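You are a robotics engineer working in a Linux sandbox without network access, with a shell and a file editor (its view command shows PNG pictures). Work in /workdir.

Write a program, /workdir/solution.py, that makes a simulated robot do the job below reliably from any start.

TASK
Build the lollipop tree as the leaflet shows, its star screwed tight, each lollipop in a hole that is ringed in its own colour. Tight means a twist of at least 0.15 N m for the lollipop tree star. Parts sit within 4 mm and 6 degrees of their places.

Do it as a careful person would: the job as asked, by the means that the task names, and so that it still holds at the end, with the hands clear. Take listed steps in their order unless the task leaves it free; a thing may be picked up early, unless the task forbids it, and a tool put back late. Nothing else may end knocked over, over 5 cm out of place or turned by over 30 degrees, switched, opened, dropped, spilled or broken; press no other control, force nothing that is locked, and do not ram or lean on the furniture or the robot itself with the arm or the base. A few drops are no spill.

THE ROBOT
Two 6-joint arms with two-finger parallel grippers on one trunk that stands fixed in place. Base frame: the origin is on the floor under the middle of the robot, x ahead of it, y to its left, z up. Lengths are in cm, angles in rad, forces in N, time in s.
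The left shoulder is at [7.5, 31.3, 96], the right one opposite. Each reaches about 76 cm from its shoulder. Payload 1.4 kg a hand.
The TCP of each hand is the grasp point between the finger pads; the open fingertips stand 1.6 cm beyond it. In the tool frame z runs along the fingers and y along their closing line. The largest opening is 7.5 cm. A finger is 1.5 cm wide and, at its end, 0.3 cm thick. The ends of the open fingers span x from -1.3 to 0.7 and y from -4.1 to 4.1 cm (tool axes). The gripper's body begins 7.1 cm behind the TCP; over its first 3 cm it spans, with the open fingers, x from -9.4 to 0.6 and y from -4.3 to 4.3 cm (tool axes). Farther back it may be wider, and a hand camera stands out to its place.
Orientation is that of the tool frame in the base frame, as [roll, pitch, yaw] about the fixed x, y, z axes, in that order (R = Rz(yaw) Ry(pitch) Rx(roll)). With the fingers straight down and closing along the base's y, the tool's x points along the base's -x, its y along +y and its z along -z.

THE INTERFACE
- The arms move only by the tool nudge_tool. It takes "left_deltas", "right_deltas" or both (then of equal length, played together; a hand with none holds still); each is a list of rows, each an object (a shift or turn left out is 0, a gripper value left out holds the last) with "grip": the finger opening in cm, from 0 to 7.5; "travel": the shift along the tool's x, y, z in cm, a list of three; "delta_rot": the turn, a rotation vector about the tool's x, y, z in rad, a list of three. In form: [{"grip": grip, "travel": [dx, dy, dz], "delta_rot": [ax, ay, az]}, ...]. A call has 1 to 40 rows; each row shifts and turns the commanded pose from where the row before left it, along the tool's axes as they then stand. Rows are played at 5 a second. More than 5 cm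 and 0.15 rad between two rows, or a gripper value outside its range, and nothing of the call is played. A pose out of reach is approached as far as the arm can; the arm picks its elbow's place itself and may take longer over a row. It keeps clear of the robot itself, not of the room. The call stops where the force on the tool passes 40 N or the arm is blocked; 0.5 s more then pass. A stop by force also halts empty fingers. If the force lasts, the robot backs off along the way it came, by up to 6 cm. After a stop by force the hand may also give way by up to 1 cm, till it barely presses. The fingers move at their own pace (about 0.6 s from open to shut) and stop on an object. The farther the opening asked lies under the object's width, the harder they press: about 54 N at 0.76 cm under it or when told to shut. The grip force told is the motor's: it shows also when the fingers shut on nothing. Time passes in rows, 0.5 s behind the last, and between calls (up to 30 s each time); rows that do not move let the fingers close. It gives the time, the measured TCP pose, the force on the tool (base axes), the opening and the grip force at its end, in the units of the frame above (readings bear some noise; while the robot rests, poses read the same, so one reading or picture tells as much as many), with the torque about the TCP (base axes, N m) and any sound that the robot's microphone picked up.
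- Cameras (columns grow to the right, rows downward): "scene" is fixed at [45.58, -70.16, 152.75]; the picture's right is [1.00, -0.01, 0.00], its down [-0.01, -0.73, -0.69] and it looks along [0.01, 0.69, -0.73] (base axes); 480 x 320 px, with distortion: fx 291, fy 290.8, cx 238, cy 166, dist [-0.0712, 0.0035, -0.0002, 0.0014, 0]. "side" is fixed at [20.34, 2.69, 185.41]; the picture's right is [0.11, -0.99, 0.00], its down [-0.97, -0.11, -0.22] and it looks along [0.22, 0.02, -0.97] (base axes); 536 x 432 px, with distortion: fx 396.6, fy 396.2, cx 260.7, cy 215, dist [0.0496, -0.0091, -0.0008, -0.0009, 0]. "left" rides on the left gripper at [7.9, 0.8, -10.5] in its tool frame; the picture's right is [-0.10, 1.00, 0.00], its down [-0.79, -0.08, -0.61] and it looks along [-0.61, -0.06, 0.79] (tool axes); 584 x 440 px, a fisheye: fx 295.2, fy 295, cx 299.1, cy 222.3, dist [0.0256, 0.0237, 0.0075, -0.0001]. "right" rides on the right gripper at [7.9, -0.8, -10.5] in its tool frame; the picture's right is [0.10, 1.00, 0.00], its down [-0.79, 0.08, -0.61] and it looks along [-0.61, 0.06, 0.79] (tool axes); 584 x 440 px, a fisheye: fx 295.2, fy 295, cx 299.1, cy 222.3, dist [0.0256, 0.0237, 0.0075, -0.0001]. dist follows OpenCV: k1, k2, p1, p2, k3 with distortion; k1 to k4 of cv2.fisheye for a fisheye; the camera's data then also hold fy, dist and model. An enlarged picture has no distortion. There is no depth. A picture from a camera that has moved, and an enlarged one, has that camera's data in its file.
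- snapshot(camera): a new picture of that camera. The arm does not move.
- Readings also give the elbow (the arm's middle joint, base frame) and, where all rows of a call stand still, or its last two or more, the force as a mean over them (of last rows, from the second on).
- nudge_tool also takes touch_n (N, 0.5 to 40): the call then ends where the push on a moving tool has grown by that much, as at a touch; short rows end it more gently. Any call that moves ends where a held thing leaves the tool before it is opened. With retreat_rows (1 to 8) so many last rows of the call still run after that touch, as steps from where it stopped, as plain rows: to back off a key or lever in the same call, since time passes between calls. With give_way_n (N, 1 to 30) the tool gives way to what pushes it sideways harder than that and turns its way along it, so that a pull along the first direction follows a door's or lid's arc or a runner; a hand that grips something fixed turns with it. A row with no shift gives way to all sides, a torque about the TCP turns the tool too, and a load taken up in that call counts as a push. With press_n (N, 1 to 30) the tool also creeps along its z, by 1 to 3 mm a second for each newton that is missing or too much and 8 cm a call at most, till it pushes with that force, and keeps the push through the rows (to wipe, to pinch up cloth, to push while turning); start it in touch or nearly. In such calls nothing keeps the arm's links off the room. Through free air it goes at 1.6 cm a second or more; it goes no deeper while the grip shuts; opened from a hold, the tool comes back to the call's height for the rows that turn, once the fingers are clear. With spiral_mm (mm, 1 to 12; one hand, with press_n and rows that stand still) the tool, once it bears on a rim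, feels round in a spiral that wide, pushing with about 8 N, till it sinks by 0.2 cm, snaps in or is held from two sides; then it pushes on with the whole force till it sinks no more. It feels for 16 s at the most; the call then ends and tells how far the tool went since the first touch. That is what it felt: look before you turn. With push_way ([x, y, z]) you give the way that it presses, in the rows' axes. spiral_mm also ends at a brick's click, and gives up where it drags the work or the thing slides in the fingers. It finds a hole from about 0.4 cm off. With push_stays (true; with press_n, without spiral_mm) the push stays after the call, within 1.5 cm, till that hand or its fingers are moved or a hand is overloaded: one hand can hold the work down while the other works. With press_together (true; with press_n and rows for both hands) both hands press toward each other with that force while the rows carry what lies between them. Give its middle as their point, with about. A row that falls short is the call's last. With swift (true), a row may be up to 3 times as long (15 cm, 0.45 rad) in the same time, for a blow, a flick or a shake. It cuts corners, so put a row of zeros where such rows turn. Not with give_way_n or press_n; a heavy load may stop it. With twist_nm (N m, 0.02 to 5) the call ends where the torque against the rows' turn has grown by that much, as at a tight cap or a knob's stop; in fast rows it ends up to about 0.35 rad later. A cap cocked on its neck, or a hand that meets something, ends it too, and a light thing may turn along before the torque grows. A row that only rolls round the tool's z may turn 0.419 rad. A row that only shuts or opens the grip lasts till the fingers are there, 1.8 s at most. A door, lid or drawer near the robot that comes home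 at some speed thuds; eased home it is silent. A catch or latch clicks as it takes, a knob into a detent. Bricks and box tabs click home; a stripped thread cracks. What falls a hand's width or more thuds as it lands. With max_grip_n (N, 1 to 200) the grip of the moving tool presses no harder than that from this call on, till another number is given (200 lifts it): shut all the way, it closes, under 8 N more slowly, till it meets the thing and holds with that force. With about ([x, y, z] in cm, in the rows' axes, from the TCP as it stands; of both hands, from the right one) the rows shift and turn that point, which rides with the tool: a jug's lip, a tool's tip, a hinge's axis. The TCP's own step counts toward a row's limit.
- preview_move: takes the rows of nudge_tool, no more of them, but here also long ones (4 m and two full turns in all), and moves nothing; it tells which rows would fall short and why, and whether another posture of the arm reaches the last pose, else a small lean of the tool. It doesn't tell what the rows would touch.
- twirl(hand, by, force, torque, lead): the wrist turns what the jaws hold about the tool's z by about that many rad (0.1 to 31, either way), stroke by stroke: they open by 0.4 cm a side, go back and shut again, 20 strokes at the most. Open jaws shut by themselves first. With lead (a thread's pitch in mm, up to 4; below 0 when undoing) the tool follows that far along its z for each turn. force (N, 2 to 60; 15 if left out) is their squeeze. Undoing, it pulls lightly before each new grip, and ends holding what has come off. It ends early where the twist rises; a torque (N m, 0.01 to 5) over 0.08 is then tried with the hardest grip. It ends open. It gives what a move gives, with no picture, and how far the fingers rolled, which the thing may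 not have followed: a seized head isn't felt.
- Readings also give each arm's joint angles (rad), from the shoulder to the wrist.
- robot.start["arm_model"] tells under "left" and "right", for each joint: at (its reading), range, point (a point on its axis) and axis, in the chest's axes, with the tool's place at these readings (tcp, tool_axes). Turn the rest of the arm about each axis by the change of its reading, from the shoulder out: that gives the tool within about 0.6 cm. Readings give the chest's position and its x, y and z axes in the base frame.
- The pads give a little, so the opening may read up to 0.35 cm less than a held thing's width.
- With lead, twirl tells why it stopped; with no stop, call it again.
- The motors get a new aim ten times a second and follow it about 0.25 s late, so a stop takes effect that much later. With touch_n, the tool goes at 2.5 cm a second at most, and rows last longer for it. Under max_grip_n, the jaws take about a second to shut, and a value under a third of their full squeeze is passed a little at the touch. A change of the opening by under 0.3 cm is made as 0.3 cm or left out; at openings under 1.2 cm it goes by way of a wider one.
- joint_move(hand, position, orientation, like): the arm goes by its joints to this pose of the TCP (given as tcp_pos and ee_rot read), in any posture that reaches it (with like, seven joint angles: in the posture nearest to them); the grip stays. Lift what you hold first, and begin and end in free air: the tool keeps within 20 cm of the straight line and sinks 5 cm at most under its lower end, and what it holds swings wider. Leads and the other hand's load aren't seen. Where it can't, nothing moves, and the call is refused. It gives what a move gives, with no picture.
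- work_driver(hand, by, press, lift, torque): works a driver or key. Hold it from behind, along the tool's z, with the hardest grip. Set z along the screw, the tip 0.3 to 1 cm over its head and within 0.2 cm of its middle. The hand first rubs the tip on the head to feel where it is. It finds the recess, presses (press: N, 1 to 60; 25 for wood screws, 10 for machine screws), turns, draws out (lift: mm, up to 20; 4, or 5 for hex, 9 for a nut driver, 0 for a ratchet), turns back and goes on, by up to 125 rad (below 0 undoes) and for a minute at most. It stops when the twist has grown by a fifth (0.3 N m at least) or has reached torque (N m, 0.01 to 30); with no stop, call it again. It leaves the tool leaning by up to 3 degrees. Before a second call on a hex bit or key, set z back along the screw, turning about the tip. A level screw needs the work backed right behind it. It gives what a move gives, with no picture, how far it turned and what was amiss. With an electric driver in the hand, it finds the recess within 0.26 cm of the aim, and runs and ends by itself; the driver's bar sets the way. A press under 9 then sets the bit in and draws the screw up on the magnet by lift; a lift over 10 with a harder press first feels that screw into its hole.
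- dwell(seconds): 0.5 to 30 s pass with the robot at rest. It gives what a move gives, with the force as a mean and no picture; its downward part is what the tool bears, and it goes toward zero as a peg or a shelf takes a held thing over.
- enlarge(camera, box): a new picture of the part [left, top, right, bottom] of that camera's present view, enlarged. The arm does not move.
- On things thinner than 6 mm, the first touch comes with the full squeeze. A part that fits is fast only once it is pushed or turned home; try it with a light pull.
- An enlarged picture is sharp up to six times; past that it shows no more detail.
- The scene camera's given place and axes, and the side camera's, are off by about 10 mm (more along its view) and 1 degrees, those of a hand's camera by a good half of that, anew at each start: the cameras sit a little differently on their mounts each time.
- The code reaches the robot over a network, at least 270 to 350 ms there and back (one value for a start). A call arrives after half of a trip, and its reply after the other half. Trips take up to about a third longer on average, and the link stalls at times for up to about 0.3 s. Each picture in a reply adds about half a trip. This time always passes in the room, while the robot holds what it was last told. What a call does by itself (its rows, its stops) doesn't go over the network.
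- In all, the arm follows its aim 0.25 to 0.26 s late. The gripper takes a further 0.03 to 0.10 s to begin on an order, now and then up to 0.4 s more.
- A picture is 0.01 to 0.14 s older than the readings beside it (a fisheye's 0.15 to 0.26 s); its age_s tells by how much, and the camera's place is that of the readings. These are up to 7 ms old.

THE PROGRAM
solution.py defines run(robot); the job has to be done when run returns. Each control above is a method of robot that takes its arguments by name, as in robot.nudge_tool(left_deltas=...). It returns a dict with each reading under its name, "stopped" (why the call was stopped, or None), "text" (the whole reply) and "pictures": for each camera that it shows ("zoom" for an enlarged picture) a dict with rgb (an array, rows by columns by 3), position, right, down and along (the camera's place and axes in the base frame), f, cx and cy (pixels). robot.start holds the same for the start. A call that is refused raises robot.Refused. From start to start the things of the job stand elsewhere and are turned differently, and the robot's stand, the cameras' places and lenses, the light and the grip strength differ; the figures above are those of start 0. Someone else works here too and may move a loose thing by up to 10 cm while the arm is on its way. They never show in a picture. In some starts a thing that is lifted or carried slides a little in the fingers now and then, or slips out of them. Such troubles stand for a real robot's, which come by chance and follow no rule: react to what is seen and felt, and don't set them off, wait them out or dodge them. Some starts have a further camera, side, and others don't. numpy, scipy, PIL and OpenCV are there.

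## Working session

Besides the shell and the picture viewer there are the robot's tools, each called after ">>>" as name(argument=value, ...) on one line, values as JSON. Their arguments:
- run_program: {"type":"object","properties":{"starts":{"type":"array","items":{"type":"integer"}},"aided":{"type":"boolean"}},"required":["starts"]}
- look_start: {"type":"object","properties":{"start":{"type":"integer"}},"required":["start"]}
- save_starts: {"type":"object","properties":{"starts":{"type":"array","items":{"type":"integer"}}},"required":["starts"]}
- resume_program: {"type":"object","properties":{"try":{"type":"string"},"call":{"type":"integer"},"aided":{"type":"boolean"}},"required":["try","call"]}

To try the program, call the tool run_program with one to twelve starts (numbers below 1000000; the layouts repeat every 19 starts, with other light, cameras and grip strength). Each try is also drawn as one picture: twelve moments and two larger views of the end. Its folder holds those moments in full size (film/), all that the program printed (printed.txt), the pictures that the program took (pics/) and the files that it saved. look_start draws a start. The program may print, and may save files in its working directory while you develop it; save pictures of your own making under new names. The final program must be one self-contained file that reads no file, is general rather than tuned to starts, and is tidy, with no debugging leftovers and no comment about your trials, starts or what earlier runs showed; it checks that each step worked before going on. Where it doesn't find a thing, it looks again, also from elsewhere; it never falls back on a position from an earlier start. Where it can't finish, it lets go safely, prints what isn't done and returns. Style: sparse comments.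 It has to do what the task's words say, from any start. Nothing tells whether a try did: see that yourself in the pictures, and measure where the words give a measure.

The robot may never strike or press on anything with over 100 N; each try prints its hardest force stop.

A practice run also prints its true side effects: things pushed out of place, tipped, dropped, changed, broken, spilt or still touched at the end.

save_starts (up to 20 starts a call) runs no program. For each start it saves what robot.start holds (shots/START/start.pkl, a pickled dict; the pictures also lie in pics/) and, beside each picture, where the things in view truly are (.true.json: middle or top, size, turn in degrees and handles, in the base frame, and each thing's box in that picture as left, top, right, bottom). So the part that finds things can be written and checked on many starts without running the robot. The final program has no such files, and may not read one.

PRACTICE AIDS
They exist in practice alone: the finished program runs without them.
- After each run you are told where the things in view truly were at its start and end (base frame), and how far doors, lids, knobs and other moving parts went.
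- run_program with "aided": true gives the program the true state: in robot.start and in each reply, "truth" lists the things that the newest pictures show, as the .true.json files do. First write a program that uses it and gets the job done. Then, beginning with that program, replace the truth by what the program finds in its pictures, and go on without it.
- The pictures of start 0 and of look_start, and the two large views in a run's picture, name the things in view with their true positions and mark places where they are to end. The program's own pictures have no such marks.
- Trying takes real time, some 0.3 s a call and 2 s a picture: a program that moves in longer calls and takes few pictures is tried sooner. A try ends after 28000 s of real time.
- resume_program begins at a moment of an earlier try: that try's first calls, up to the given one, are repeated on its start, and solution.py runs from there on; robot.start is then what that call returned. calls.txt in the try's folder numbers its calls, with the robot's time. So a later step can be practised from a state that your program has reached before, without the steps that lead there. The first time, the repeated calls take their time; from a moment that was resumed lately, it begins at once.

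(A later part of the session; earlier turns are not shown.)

```bash
cd /workdir && ls dev && wc -l dev/*.py
```

```text
dbg.py
e1.py
e2.py
e3.py
e4.py
e5.py
e6.py
e7.py
e8.py
e9.py
p1.py
p2.py
p2a.py
p2b.py
p2c.py
p3.py
p4.py
p5.py
p6.py
p7.py
p8.py
p8a.py
p8b.py
p9.py
x0.py
x1.py
    62 dev/dbg.py
     9 dev/e1.py
    48 dev/e2.py
     2 dev/e3.py
    18 dev/e4.py
    13 dev/e5.py
    23 dev/e6.py
    21 dev/e7.py
     6 dev/e8.py
    10 dev/e9.py
   248 dev/p1.py
   112 dev/p2.py
    51 dev/p2a.py
   193 dev/p2b.py
   300 dev/p2c.py
   175 dev/p3.py
   195 dev/p4.py
   204 dev/p5.py
   233 dev/p6.py
   225 dev/p7.py
   202 dev/p8.py
    65 dev/p8a.py
    63 dev/p8b.py
   204 dev/p9.py
    87 dev/x0.py
   103 dev/x1.py
  2872 total
```

```bash
cd /workdir && cat dev/p8.py dev/p8a.py dev/p8b.py
```

```text
# ---------------------------------------------------------------- joining

def radial(mouth):
    """The frame of a mouth on the tree, with x pointing away from the trunk."""
    return pose(mouth) @ turn(Z, np.arctan2(mouth[1], mouth[0]))


class Joint:
    """Leads an arm's load to a mouth: a hole's rim or a peg's top, with z up."""

    def __init__(self, arm, mouth):
        self.arm, self.thing = arm, arm.load
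        self.entry = pose(ENTRY[self.thing.kind] * Z)
        self.bias = at(arm.bias)
        self.face(mouth)

    def face(self, mouth):
        M = inv(mouth) @ self.thing.T
        yaw = np.arctan2(M[1, 0] - M[0, 1], M[0, 0] + M[1, 1])
        self.hole, self.mouth = mouth, mouth @ turn(Z, yaw - wrap(yaw, PI / 2) * (SYMMETRY[self.thing.kind] == 4))

    @property
    def tip(self):
        return at(inv(self.mouth) @ self.thing.T @ self.entry)

    def tool(self, point, tilt=0 * Z):
        return self.mouth @ pose(point) @ turn(tilt) @ inv(self.entry) @ self.arm.hold

    def move(self, point, tilt=0 * Z, speed=2.5, **options):
        self.arm.slide(pose(self.bias) @ self.tool(point, tilt), speed, **options)
        LOG('      to', np.array(point), 'tip', self.tip, 'tilt', np.degrees(rotvec(inv(self.mouth) @ self.thing.T)), 'F', self.arm.force)  #D
        return self.tip

    def trace(self, points, tilt=0 * Z):
        self.arm.slide([pose(self.bias) @ self.tool(point, tilt) for point in points], 1.5)
        LOG('      trace', np.array(points[-1]), 'tip', self.tip, 'tilt', np.degrees(rotvec(inv(self.mouth) @ self.thing.T)), 'F', self.arm.force)  #D
        return self.tip

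    def correct(self, miss, share):
        self.bias = self.bias - share * self.mouth[:3, :3] @ miss

    def hover(self, point, tilt=0 * Z, within=0.12, tries=3):
        for _ in range(tries):
            miss = self.move(point, tilt) - point
            if norm(miss[:2]) < within and abs(miss[2]) < 0.25:
                break
            self.correct(miss, 0.6)

    def drop_in(self, offset):
        """Tries to slip the load's tip in by lowering it straight."""
        for _ in range(2):
            self.hover(offset + 0.35 * Z)
            if self.move(offset - 0.75 * Z, speed=1.5)[2] < -0.38:
                return True
        return False

    def dip(self, corner):
        return np.cross(Z, unit(corner)) * (0.18 if self.thing.kind == 'trunk' else -0.15)

    def corner_in(self, corner, offset):
        """Dips one corner of a square joint in, slides it home along the diagonal and straightens up."""
        tilt = self.dip(corner)
        self.hover(offset - 0.25 * corner + 0.85 * Z, tilt, 0.15, 2)
        self.move(offset - 0.25 * corner - 0.5 * Z, tilt, 1.5)
        self.move(offset + 0.45 * corner - 0.7 * Z, tilt, 1.2)
        self.move(offset + 0.1 * corner - 1.2 * Z, speed=1.5)
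        return self.tip[2] < -0.55

    def push_home(self):
        """Pushes the load down, rocking it if it sticks."""
        depth = SUNK[self.thing.kind]
        for tilt in [0 * Z, *circle(4, 0.035), 0 * Z]:
            tip = self.move(-(depth + 0.9) * Z, tilt)
            if tip[2] < 0.4 - depth:
                self.move([*tip[:2], tip[2] - 0.2])
                return True
        return False

    @property
    def down(self):
        """The way to aim for a straight push down, as the arm yields mostly at its shoulder."""
        out = (at(self.mouth) - self.arm.shoulder) @ self.mouth[:3, :3]
        return -Z + out * [1, 1, 0] * out[2] / norm(out[:2]) ** 2

    def feel_in(self, random):
        """Presses a stick's tip into its hole; where it misses, drags it lightly across."""
        self.hover(0.3 * Z, tries=2)
        hole, path = 0 * Z, [0 * Z]
        for k in range(5):
            tip = self.trace(path + list(hole + circle(4, 0.15) + np.linspace(0.4, 1.0, 4)[:, None] * self.down))
            if tip[2] < -0.4:
                return True
            hole, path = random.normal(0, 0.04 * k, 3) * [1, 1, 0], []
            way = unit((hole - tip) * [1, 1, 0])
            for pull in 0.4, 0.7, 1.0:
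                if tip[2] > -0.2 and (hole - tip) @ way > 0.03:
                    self.correct(Z * (tip[2] > 0.1), 0.2)
                    tip = self.trace([hole + 0.3 * self.down, hole + pull * way + 0.3 * self.down])
        return False

    def sink(self):
        """Lowers a stick till it bears on its hole's bottom; beside the hole it would go deeper."""
        bottom, path = -SUNK['lollipop'] * Z, []
        for press, least in (0.9, 1.35), (1.2, 1.25):
            depth = -self.trace([*path, bottom, bottom + press * self.down])[2]
            if depth > least:
                self.trace([bottom + 0.2 * self.down])
                return depth < 2.05
            path = list(circle(4, 0.3, -2))
        return False


class Fitter(Hands):
    def marks(self, upper):
        """What can be seen of the tree's base or of its upper part, in the base's frame."""
        if not upper:
            return ring_pieces(BASE_HOLES, self.ring_colours)
        return ring_pieces(TIER_HOLES + BODY * Z, ['pink'] * 4) + [('steel', tube(0.3, ROD - 0.9, ROD, 12))]

    def tree_view(self, arm, thing, mouth, upper, radius=9.5):
        near = np.array([points.mean(0) for _, points in self.marks(upper)])
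        return self.sight(arm, thing, carry(self.base, near[norm((near - mouth)[:, :2]) < radius]), 1.5)

    def tree_in(self, view, mouth, upper, doubt=1):
        """The tree's pose as a view shows it around a mouth, and how well."""
        spread = doubt * np.array([0.25, 0.25, 0.12, 0.025, 0.025, 0.05] if upper else [0.25, 0.25, 0.12, 0.008, 0.008, 0.015])
        attempt = lambda shift: fit([view], self.marks(upper), pose(shift) @ self.base, spread, pivot=pose(mouth * [1, 1, 0]))
        first = attempt(0 * Z)
        tree, quality = first if first[1] > 0.45 else max(first, *map(attempt, circle(6, 0.7)), key=lambda result: result[1])
        LOG('   tree', carry(tree, [mouth])[0] - carry(self.base, [mouth])[0], np.degrees(rotvec(tree @ inv(self.base))), 'q', quality)  #D
        return tree, quality

    def line_up(self, joint, mouth, height, doubtful=False):
        """Hovers over a mouth, given in the base's frame, and measures both the load and the tree; gives the change at the tip."""
        arm, upper = joint.arm, mouth[2] > 0 and joint.thing.kind != 'tier'
        point = height * Z
        if joint.thing.kind == 'lollipop':
            # The white tip shows best against the far side of the coloured ring.
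            eye = at(inv(joint.mouth) @ joint.tool(point) @ arm.eye)
            behind = -0.85 * unit(eye * [1, 1, 0])
            point = behind + (eye - behind) * height / eye[2]
        joint.move(point, speed=4)
        view = self.tree_view(arm, joint.thing, mouth, upper)
        before, tip = arm.hold, joint.tip
        if not self.check_hold(arm, view) or doubtful:
            self.examine(arm, view)
        if norm(rotvec(inv(before) @ arm.hold)) > 0.2:
            raise Trouble(f'the {joint.thing.name} has turned in the hand')
        tree, quality = self.tree_in(view, mouth, upper)
        SHOT(view, 'tree', (self.marks(upper), tree), (arm.load.pieces, arm.load.T))  #D
        if quality < 0.2:
            raise Shifted('the tree is not where it was')
        joint.face(tree @ radial(mouth))
        return norm(joint.tip - tip)

    def enter(self, joint, mouth, offset, doubtful):
        """Tries once to push the load home."""
        arm, kind = joint.arm, joint.thing.kind
        lead = (ROD - SHAFT) * (kind == 'tier')
        if self.line_up(joint, mouth, lead + 0.9, doubtful) > 0.35:
            self.line_up(joint, mouth, lead + 0.9)
        if kind == 'lollipop':
            return joint.feel_in(self.random) and joint.sink()
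        if SYMMETRY[kind] == 4:
            if lead:
                joint.hover((lead + 0.5) * Z)
            corners = brick([-1, 1], [-1, 1], [0])
            tools = np.array([joint.tool(0 * Z, joint.dip(corner)) for corner in corners])
            cost = self.trial(arm, tools, [(0 * Z, 0, arm.width), (Z, 0, arm.width)], [joint.thing])
            entered = joint.corner_in(corners[np.argmin(cost + self.random.uniform(0, 0.5, 4))], offset)
        else:
            entered = joint.drop_in(offset)
        return entered and (kind == 'star' or joint.push_home())

    def seat(self, arm, mouth, T):
        """Joins the load, still held, to the tree; T is the tool's pose when it is home."""
        thing = arm.load
        self.park(self.other(arm))
        self.go(arm, arm.ik(pose(RISE[thing.kind] * Z) @ T))
        joint = Joint(arm, self.base @ radial(mouth))
        ahead = unit(at(inv(self.base @ pose(mouth)) @ T @ arm.eye) * [1, 1, 0])
        try:
            for k, offset in enumerate(0.2 * np.array([0 * Z, 0 * Z, *self.random.permutation([ahead, -ahead]), *np.cross([Z, -Z], ahead)])):
                if self.enter(joint, mouth, offset, k % 2 and thing.kind == 'lollipop'):
                    return joint
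            raise Trouble(f'the {thing.name} does not go in')
        except Trouble:
            arm.retreat(max(RISE[thing.kind] - SUNK[thing.kind] - joint.tip[2], 0.5) * Z)
            raise

    def leave(self, joint):
        """Lets go of a part that is home and sees that it stays there."""
        arm, thing = joint.arm, joint.thing
        self.let_go(arm, 0.8)
        thing.T = home = joint.mouth @ pose(-(SUNK[thing.kind] + ENTRY[thing.kind]) * Z)
        seen = self.spot(arm, thing, [], 2)
        off = thing.middle - carry(home, [MIDDLE[thing.kind] * Z])[0]
        LOG('   left', off, axis(thing.T), TRUTH(arm.robot, thing), arm.robot.clock)  #D
        if not seen or norm(off) > 1.3:
            raise Lost(thing)


# ---------------------------------------------------------------- the star

PLATE = [g for g in GRASPS['star'] if g.zone == 'plate' and g.finish < NEVER]
NOTCH = 2 * PI / NOTCHES
TIGHT = 0.27


class Turner(Fitter):
    def best_stroke(self, star):
        """Arm, grasp, its pose on the star and the number of notches for the next clockwise stroke."""
        T = star.T @ spins(NOTCHES)[:, None] @ np.array([g.G for g in PLATE])
        stages = [(0 * Z, 0, 2.7), (0 * Z, 2.5, 4), (0 * Z, BACK, 5)]
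        reach = sweeps(np.array([self.trial(arm, T, stages, [star]) for arm in self.arms]))
        onward = reach.max((0, 2))
        onward = np.maximum(onward, np.roll(onward, NOTCHES // 2))
        options = [(n + 0.8 * min(onward[spin - n + d] for d in (-1, 0, 1)) - 2 * PLATE[k].finish, a, k, spin, n)
                   for a, k, spin in itertools.product((0, 1), range(len(PLATE)), (0, NOTCHES // 2)) for n in range(1, reach[a, spin, k] + 1)]
        if not options:
            raise Trouble('the star is out of reach')
        _, a, k, spin, n = max(options)
        return self.arms[a], PLATE[k], spins(NOTCHES)[spin] @ PLATE[k].G, n

    def stroke(self, arm, notches):
        """Turns the held star clockwise and lets it go; gives the twist beyond the arm's friction if that is tight, else 0."""
        star = arm.load
        start = pose(-0.2 * Z) @ arm.bias @ star.T
        turned, firm = 0.0, []
        while turned < notches - 0.1 and len(firm) < 6 and (len(firm) < 2 or np.mean(firm[-2:]) < TIGHT):
            steps = turned + np.linspace(0, 0.4 if firm else min(3, notches - turned), 2 if firm else 4)[1:]
            path = arm.ik(start @ turn(Z, -steps * NOTCH) @ arm.hold)
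            if leeway(path).min() < 0:
                break
            arm.play(list(path), **({} if firm else {'twist_nm': 0.18}))
            turned = steps[-1] if not arm.stopped else max(turned + 0.3, -rotvec(inv(start) @ star.T)[2] / NOTCH)
            net = arm.torque[2] - np.median(arm.idle_twist)
            firm = firm + [net] if net > 0.15 or (arm.stopped and not firm) else []
            LOG('      turn', turned * 7.5, 'w', arm.width, 'M', arm.torque[2], 'net', net) if firm else 0  #D
            if not firm:
                arm.idle_twist.append(arm.torque[2])
        self.let_go(arm, 1.8)
        twist_felt = np.mean(firm[-2:]) if len(firm) > 1 else 0
        return twist_felt if twist_felt >= TIGHT or len(firm) == 6 else 0

    def tighten(self, star):
        """Screws the star down, the hands taking turns."""
        for _ in range(40):
            arm, grasp, G, notches = self.best_stroke(star)
            self.park(self.other(arm))
            self.go(arm, arm.ik(star.T @ G @ pose(-BACK * Z)), 4.0)
            if not self.spot(arm, star, [], 2):
                raise Lost(star)
            LOG('stroke', arm.name, notches, at(inv(self.base) @ star.T), arm.robot.clock)  #D
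            arm.slide(arm.bias @ star.T @ G, 6)
            if self.close(arm, star, grasp, G, 4.0) and self.stroke(arm, notches):
                return
        raise Trouble('the star does not get tight')

    def screw(self, arm):
        """Starts the star, which the arm holds on the rod, on its thread and screws it tight."""
        star = arm.load
        T = star.T @ turn(Z, -np.arange(1, 13) * NOTCH) @ arm.hold
        self.stroke(arm, np.cumprod(self.trial(arm, T, [(0 * Z, 0, arm.width + 1.8), (0 * Z, 5, arm.width + 1.8)], [star]) < 4).sum())
        self.tighten(star)


# ---------------------------------------------------------------- the lollipops

LEANING, ASKEW = 0.07, 0.3
DEPTH = {False: 1.6, True: 1.48}


class Planter(Turner):
    """A loose stick tilts least when it leans along or across the rim of the tree; between these ways it topples farther."""

    def standing(self, thing, mouth, view=None, arm=None):
        """The frame of a hole and a lollipop's pose in it, as a view or an arm's camera shows them; or None."""
        upper = mouth[2] > 0
        view = view or self.tree_view(arm, thing, mouth, upper, 13)
        tree, certain = self.tree_in(view, mouth, upper, 2)
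        hole = tree @ radial(mouth)
        guesses = np.array([at(inv(hole) @ thing.T) * [1, 1, 0]] if thing.holder else [0 * Z, *circle(4, 0.7)])
        doubt = 0.2 if thing.holder else 0.5
        T, quality = locate([view], thing, hole @ pose(guesses + (TIP - DEPTH[upper]) * Z), [doubt, doubt, 0.03] + [1e-3] * 3, pose())
        ball = at(inv(hole) @ T)
        LOG('   ball', ball, 'from', at(inv(hole) @ thing.T), 'q', quality); SHOT(view, 'ball', (thing.pieces, T), (self.marks(upper), tree))  #D
        if certain > 0.2 and quality > 0.42 and norm(ball[:2]) < 1.3:
            return hole, frame(ball, ball + 0.9 * Z)
        return None

    def release(self, joint, mouth):
        """Lets go of a lollipop so that it leans squarely in its hole, and measures how it stands."""
        arm, thing, upper = joint.arm, joint.thing, mouth[2] > 0
        if seen := self.standing(thing, mouth, arm=arm):
            thing.T = seen[0] @ seen[1]
            arm.hold = inv(thing.T) @ arm.T
            tree = seen[0] @ inv(radial(mouth))
            # The upper tier rocks under the hand, so the stick is set for the tier at rest and across its rim.
            joint.face(frame(at(tree), axis(self.base if upper else tree), axis(tree, 0)) @ radial(mouth))
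        sides = circle(4) @ (inv(joint.mouth) @ joint.hole)[:3, :3].T
        bottom, tilts, spares = -DEPTH[upper] * Z, LEANING * np.cross(Z, sides), (1.6, 1.2, 0.8)
        tools = np.array([joint.tool(bottom, tilt) for tilt in tilts])
        cost = np.array([self.trial(arm, tools, [(0 * Z, back, arm.width + spare) for back in (0, 1.5, 3, 5)], [thing], 0.2) - spare for spare in spares])
        cost += np.array([0.8, 3, 0, 3] if upper else [0, 0.6, 0.4, 0.6]) + self.random.uniform(0, 0.5, 4)
        n, k = np.unravel_index(cost.argmin(), cost.shape)
        joint.trace([bottom + 0.1 * Z] * 2 + [bottom + 0.08 * sides[k] + (0.05 if upper else 0.15) * joint.down] * 2, tilts[k])
        LOG('   release', k, spares[n], cost[n], 'closing', axis(inv(joint.hole) @ arm.T, 1), 'ball', at(inv(joint.hole) @ thing.T), 'axis', np.degrees(axis(inv(joint.hole) @ thing.T)[:2]))  #D
        self.let_go(arm, spares[n])
        seen = self.standing(thing, mouth, arm=arm)
        if not seen and not self.spot(arm, thing, [], 2):
            raise Lost(thing)
        thing.T = self.base @ radial(mouth) @ (seen[1] if seen else pose((TIP - SUNK['lollipop']) * Z))
        LOG('   LEAN', thing.name, seen and at(seen[1]), 'truth', TRUTH(arm.robot, thing), arm.robot.clock)  #D

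    def askew(self, thing, mouth):
        return np.abs(at(inv(self.base @ radial(mouth)) @ thing.T)[:2]).min() > ASKEW

    def set_again(self, thing, mouth):
        """Takes hold of a lollipop in its hole and lets it go anew."""
        before, thing.failures = at(thing.T), []
        self.pick(thing, dict.fromkeys(self.arms, np.array([g.finish for g in GRASPS['lollipop']])))
        arm = thing.holder
        try:
            self.release(Joint(arm, pose(at(thing.T) - before) @ self.base @ radial(mouth)), mouth)
        finally:
            if arm.load:
                self.let_go(arm, 0.8)
```

```bash
cd /workdir && cat dev/p9.py dev/dbg.py dev/e9.py
```

```text
# ---------------------------------------------------------------- the job

class Slot:
    """A place on the tree: what belongs there, its mouth in the base's frame, and the thing that fills it."""

    def __init__(self, label, mouth):
        self.label, self.mouth, self.thing = label, mouth, None
        self.kind = 'lollipop' if label in SWEETS else label
        self.home = radial(mouth) @ pose(-(SUNK[self.kind] + ENTRY[self.kind]) * Z)


class Job(Planter):
    def __init__(self, robot):
        super().__init__(robot)
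        self.refused, self.slots, self.last_seen = robot.Refused, [], {}

    def build(self):
        self.survey()
        self.assemble()

    def assemble(self):
        core = [Slot('trunk', 0 * Z), Slot('tier', SHAFT * Z), Slot('bead', ROD * Z), Slot('star', ROD * Z)]
        lower = sorted(map(Slot, self.ring_colours, BASE_HOLES), key=lambda slot: -slot.mouth[0])
        upper = sorted([Slot('pink', hole + BODY * Z) for hole in TIER_HOLES], key=lambda slot: -slot.mouth[0])
        self.slots = core + lower + upper
        for slot in core:
            if not any(self.fill(slot) for _ in range(2)):
                return
        self.refind_base()
        for group in lower, lower + upper:
            for _ in range(4):
                self.plant(group)
                self.inspect(group)
                if not self.undone(group):
                    break
                for slot in group:
                    self.straighten(slot)

    def plant(self, slots):
        """Fills the open slots, first those whose lollipops are easy to pick."""
        for limit in 18, NEVER:
            for k, slot in enumerate(slots):
                # A hole at the back is hard to get at between filled ones.
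                hinders = any(not s.thing and s.mouth[0] > 4 and norm(s.mouth - slot.mouth) < 6 for s in slots[:k])
                if not slot.thing and (limit == NEVER or not hinders) and self.fill(slot, limit) and not slot.mouth[2]:
                    self.straighten(slot)

    def undone(self, slots):
        return [slot for slot in slots if not slot.thing or slot.kind == 'lollipop' and self.askew(slot.thing, slot.mouth)]

    def straighten(self, slot):
        for _ in range(4):
            if slot.thing and self.askew(slot.thing, slot.mouth):
                try:
                    self.set_again(slot.thing, slot.mouth)
                except (Trouble, self.refused) as trouble:
                    self.recover(trouble)
                SAVE(f'at{CALLS[0]}', (self,))  #D

    def fill(self, slot, limit=NEVER):
        """Fills a slot, unless picking a thing for it costs more than the limit."""
        thing = None
        for _ in range(6):
            try:
                place = self.base @ slot.home
                if not (thing and thing.holder):
                    loose = self.loose(slot.label)
                    if not loose:
                        break
                    outlook = self.outlook(loose[0], [place])
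                    costs = [self.best_pick(t, outlook)[0] for t in loose]
                    if min(costs) >= min(limit + min(cost.min() for cost in outlook.values()), NEVER):
                        break
                    thing = loose[np.argmin(costs)]
                self.mount(thing, slot, self.bring(thing, place, outlook))
                break
            except (Trouble, self.refused) as trouble:
                self.recover(trouble)
        self.empty_hands()
        LOG('FILLED' if slot.thing else 'OPEN', slot.label, slot.mouth, self.arms[0].robot.clock); SAVE(f'at{CALLS[0]}', (self,))  #D
        return bool(slot.thing)

    def mount(self, thing, slot, T):
        arm = thing.holder
        joint = self.seat(arm, slot.mouth, T)
        if thing.kind == 'star':
            self.screw(arm)
        elif thing.kind == 'lollipop':
            self.release(joint, slot.mouth)
        else:
            self.leave(joint)
            thing.T = self.base @ slot.home
        slot.thing, thing.placed = thing, True

    def recover(self, trouble):
        LOG('TROUBLE', repr(trouble))  #D
        try:
            if isinstance(trouble, Lost):
                self.forget(trouble.thing)
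            elif isinstance(trouble, Shifted):
                self.refind_base()
        except (Trouble, self.refused) as further:
            LOG('FURTHER', repr(further))  #D
            pass

    def forget(self, thing):
        arm = thing.holder
        if arm and arm.width > EMPTY:
            self.set_aside(arm)
        elif arm:
            arm.load, thing.holder = None, None
        self.last_seen[thing.label] = thing.middle, thing.failures
        self.things.remove(thing)
        for slot in self.slots:
            if slot.thing is thing:
                slot.thing = None

    def empty_hands(self):
        for arm in self.arms:
            for _ in range(3):
                try:
                    if arm.load:
                        self.set_aside(arm)
                except (Trouble, self.refused) as trouble:
                    self.recover(trouble)

    def loose(self, label):
        """The things with this label that are still to be placed; missing ones are looked for."""
        known = lambda: [t for t in self.things if t.label == label]
        middle, failures = self.last_seen.pop(label, (None, []))
        areas = [(pose([*middle[:2], self.floor + 2]), 10, 4)] if middle is not None else []
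        sides = sorted((-1, 1), key=lambda side: -side * (middle[1] if areas else 1))
        areas += [(self.mat @ pose([3, 24 * side, 2]), 22, 8) for side in sides]
        views = []
        for centre, half, count in areas:
            if len(known()) >= WANTED[label]:
                break
            arm = self.arms[int(centre[1, 3] < self.base[1, 3])]
            self.park(self.other(arm))
            self.cover(arm, level_grid(centre, (-min(half, 18), min(half, 18) + 1), (-half, half + 1), 2.5).reshape(-1, 3), count, views)
            for thing in self.find(label, list(views)):
                LOG('   found', thing.name, at(thing.T), axis(thing.T))  #D
                if len(known()) < WANTED[label] and all(norm(thing.middle - t.middle) > 2 for t in known()) and not self.on_tree(thing):
                    thing.failures = failures
                    self.things.append(thing)
        return [t for t in known() if not t.placed]

    def on_tree(self, thing):
        return any(solid.distance(thing.middle) < 0.6 for t in self.things if t.placed for solid in solids_of(t))

    def refind_base(self):
        """Finds the base anew from its rings; what is on it moves along."""
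        views = []
        for arm in self.arms:
            self.park(self.other(arm))
            self.cover(arm, carry(self.base, BASE_HOLES), 2, views, 32)
        marks = [(view.on_level(px, self.base[2, 3]), hole) for view in views for px, hue, _ in ring_marks(view, 31) if view.ray(px)[2] < -0.4
                 for hole, colour in zip(BASE_HOLES, self.ring_colours) if hue[colour] < min(hue.values()) + 0.1]
        if len(marks) < 12:
            raise Trouble('the base is not in sight')
        points, holes = map(np.array, zip(*marks))
        turns = pose(R=self.base[:3, :3]) @ turn(Z, np.arange(-1.55, 1.55, 0.03))
        middles = points - carry(turns, holes)
        votes = np.array([np.maximum(0.8 - cdist(m, m), 0).sum(1) for m in middles])
        k, n = np.unravel_index(votes.argmax(), votes.shape)
        base, count = fit_rings(views, pose(middles[k, n]) @ turns[k], BASE_HOLES, [1, 1, 0.05, 0.002, 0.002, 0.1], (1.0, 0.6, 0.4))
        LOG('   base', at(inv(self.base) @ base), np.degrees(rotvec(inv(self.base) @ base)), count)  #D
        if count < 6:
            raise Trouble('the base is not in sight')
        for thing in self.things:
            if thing.placed:
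                thing.T = base @ inv(self.base) @ thing.T
        self.base = base

    def inspect(self, slots):
        """Looks the lollipops over: measures how they lean and opens the slots of those that are gone."""
        views, filled = [], [slot for slot in slots if slot.thing]
        for arm in self.arms * 2:
            unseen = [at(slot.thing.T) for slot in filled if len(slot.thing.showing(views)) < 2]
            if unseen:
                self.park(self.other(arm))
                self.cover(arm, np.array(unseen), 2, views)
        for slot in filled:
            if len(slot.thing.showing(views)) < 2:
                LOG('GONE', slot.label, slot.mouth)  #D
                self.forget(slot.thing)
                continue
            seen = [self.standing(slot.thing, slot.mouth, view) for view in slot.thing.showing(views)[:3]]
            if any(seen):
                ball = np.median([at(s[1]) for s in seen if s], 0)
                slot.thing.T = self.base @ radial(slot.mouth) @ frame(ball, ball + 0.9 * Z)
                LOG('   SEEN', slot.label, slot.mouth, ball, 'truth', TRUTH(self.arms[0].robot, slot.thing))  #D

    def withdraw(self):
        self.empty_hands()
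        for arm in self.arms * 2:
            try:
                self.park(arm)
            except (Trouble, self.refused):
                pass
        faults = [f'{slot.label} ({"askew" if slot.thing else "missing"})' for slot in self.undone(self.slots)] if self.slots else ['the whole tree']
        print('Not done: ' + ', '.join(faults) if faults else 'The lollipop tree is built.')
import pickle, time, os, io, types
np.set_printoptions(precision=2, suppress=True, linewidth=170)
CALLS = [0]
OFF = os.environ.get('OFF')
def LOG(*a):
    a = [round(float(x), 2) if isinstance(x, (float, np.floating)) else x for x in a]
    if OFF: print(*a)
    else:
        with open('log.txt', 'a') as f: print(CALLS[0], *a, file=f)
_G = globals()
class _P(pickle.Pickler):
    def persistent_id(self, o):
        if type(o).__name__ in ('Robot', 'Spy'): return 'robot'
        if isinstance(o, type) and _G.get(o.__name__) is o and o.__module__ == __name__: return 'class:' + o.__name__
        if isinstance(o, dict) and 'smooth' in o: return 'cache'
class _U(pickle.Unpickler):
    robot = None
    def find_class(self, m, n):
        return Exception if n == 'Refused' else super().find_class(m, n)
    def persistent_load(self, k):
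        return self.robot if k == 'robot' else {} if k == 'cache' else _G.get(k[6:], _G['Job'])
def SAVE(name, obj):
    if OFF: return
    with open(name + '.pkl', 'wb') as f: _P(f).dump(obj)
def LOAD(path, robot=None):
    u = _U(open(path, 'rb')); u.robot = robot
    return u.load()
class Spy:
    def __init__(self, robot):
        self.r = robot; self.start = robot.start; self.Refused = robot.Refused; self.truth = robot.start.get('truth'); self.clock = 0
    def __getattr__(self, name):
        def call(**kw):
            CALLS[0] += 1
            r = getattr(self.r, name)(**kw)
            if r.get('truth'): self.truth = r['truth']
            self.clock = r.get('clock', self.clock); self.last = r
            for k in r:
                if 'sound' in k or 'heard' in k: LOG('   SOUND', k, r[k])
            return r
        return call
KEEP = 1
def SHOT(v, tag, *shapes):
    if OFF: return
    im = v.rgb.copy(); os.makedirs('dbg', exist_ok=True)
    if KEEP: SAVE(f'dbg/{CALLS[0]:04d}_{tag}', (v, shapes))
    for pieces, T in shapes:
        p, n, px, w = edges(v, pieces, T, .1)
        for a, b in zip(v.project(carry(T, p)), w):
            cv2.circle(im, tuple(int(round(c)) for c in a), 1, (0, 255, 0) if b > .25 else (255, 0, 0), -1)
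    cv2.putText(im, f'{CALLS[0]} {tag}', (5, 30), 0, 1, (255, 255, 0), 2)
    os.makedirs('dbg', exist_ok=True); cv2.imwrite(f'dbg/{CALLS[0]:04d}_{tag}.jpg', im[..., ::-1])
def REVIVE(path, robot, cls):
    robot = Spy(robot); t, *rest = LOAD(path, robot); t.__class__ = cls
    for a in t.arms: a.robot = robot; a.read(robot.start); a.__dict__.setdefault('idle_twist', [.1])
    for x in t.things: x.failures = []; x.label = x.colour if x.kind == 'lollipop' else x.kind; x.pieces = Thing(x.kind, x.T, x.colour if x.kind == 'lollipop' else None).pieces
    level = t.arms[0].shoulder[2]; t.stand = [block((-30, -44, level - 16), (17.7, 44, level - 6)), block((-12, -7, level - 6), (6, 7, level + 90))]
    t.refused = robot.Refused; t.__dict__.setdefault('slots', []); t.__dict__.setdefault('last_seen', {})
    return t
def TRUTH(robot, thing):
    L = [x for x in robot.truth or [] if thing.name.split()[0] in x['name']]
    x = min(L, key=lambda x: norm(at(thing.T) - x['centre'])) if L else None
    return x and (x['centre'], x['tilt'], x['yaw'])


def run(robot):
    robot = Spy(robot)  #D
    job = Job(robot)
    try:
        job.build()
    except (Trouble, robot.Refused) as trouble:
        print('Stopped:', trouble)
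    job.withdraw()
```

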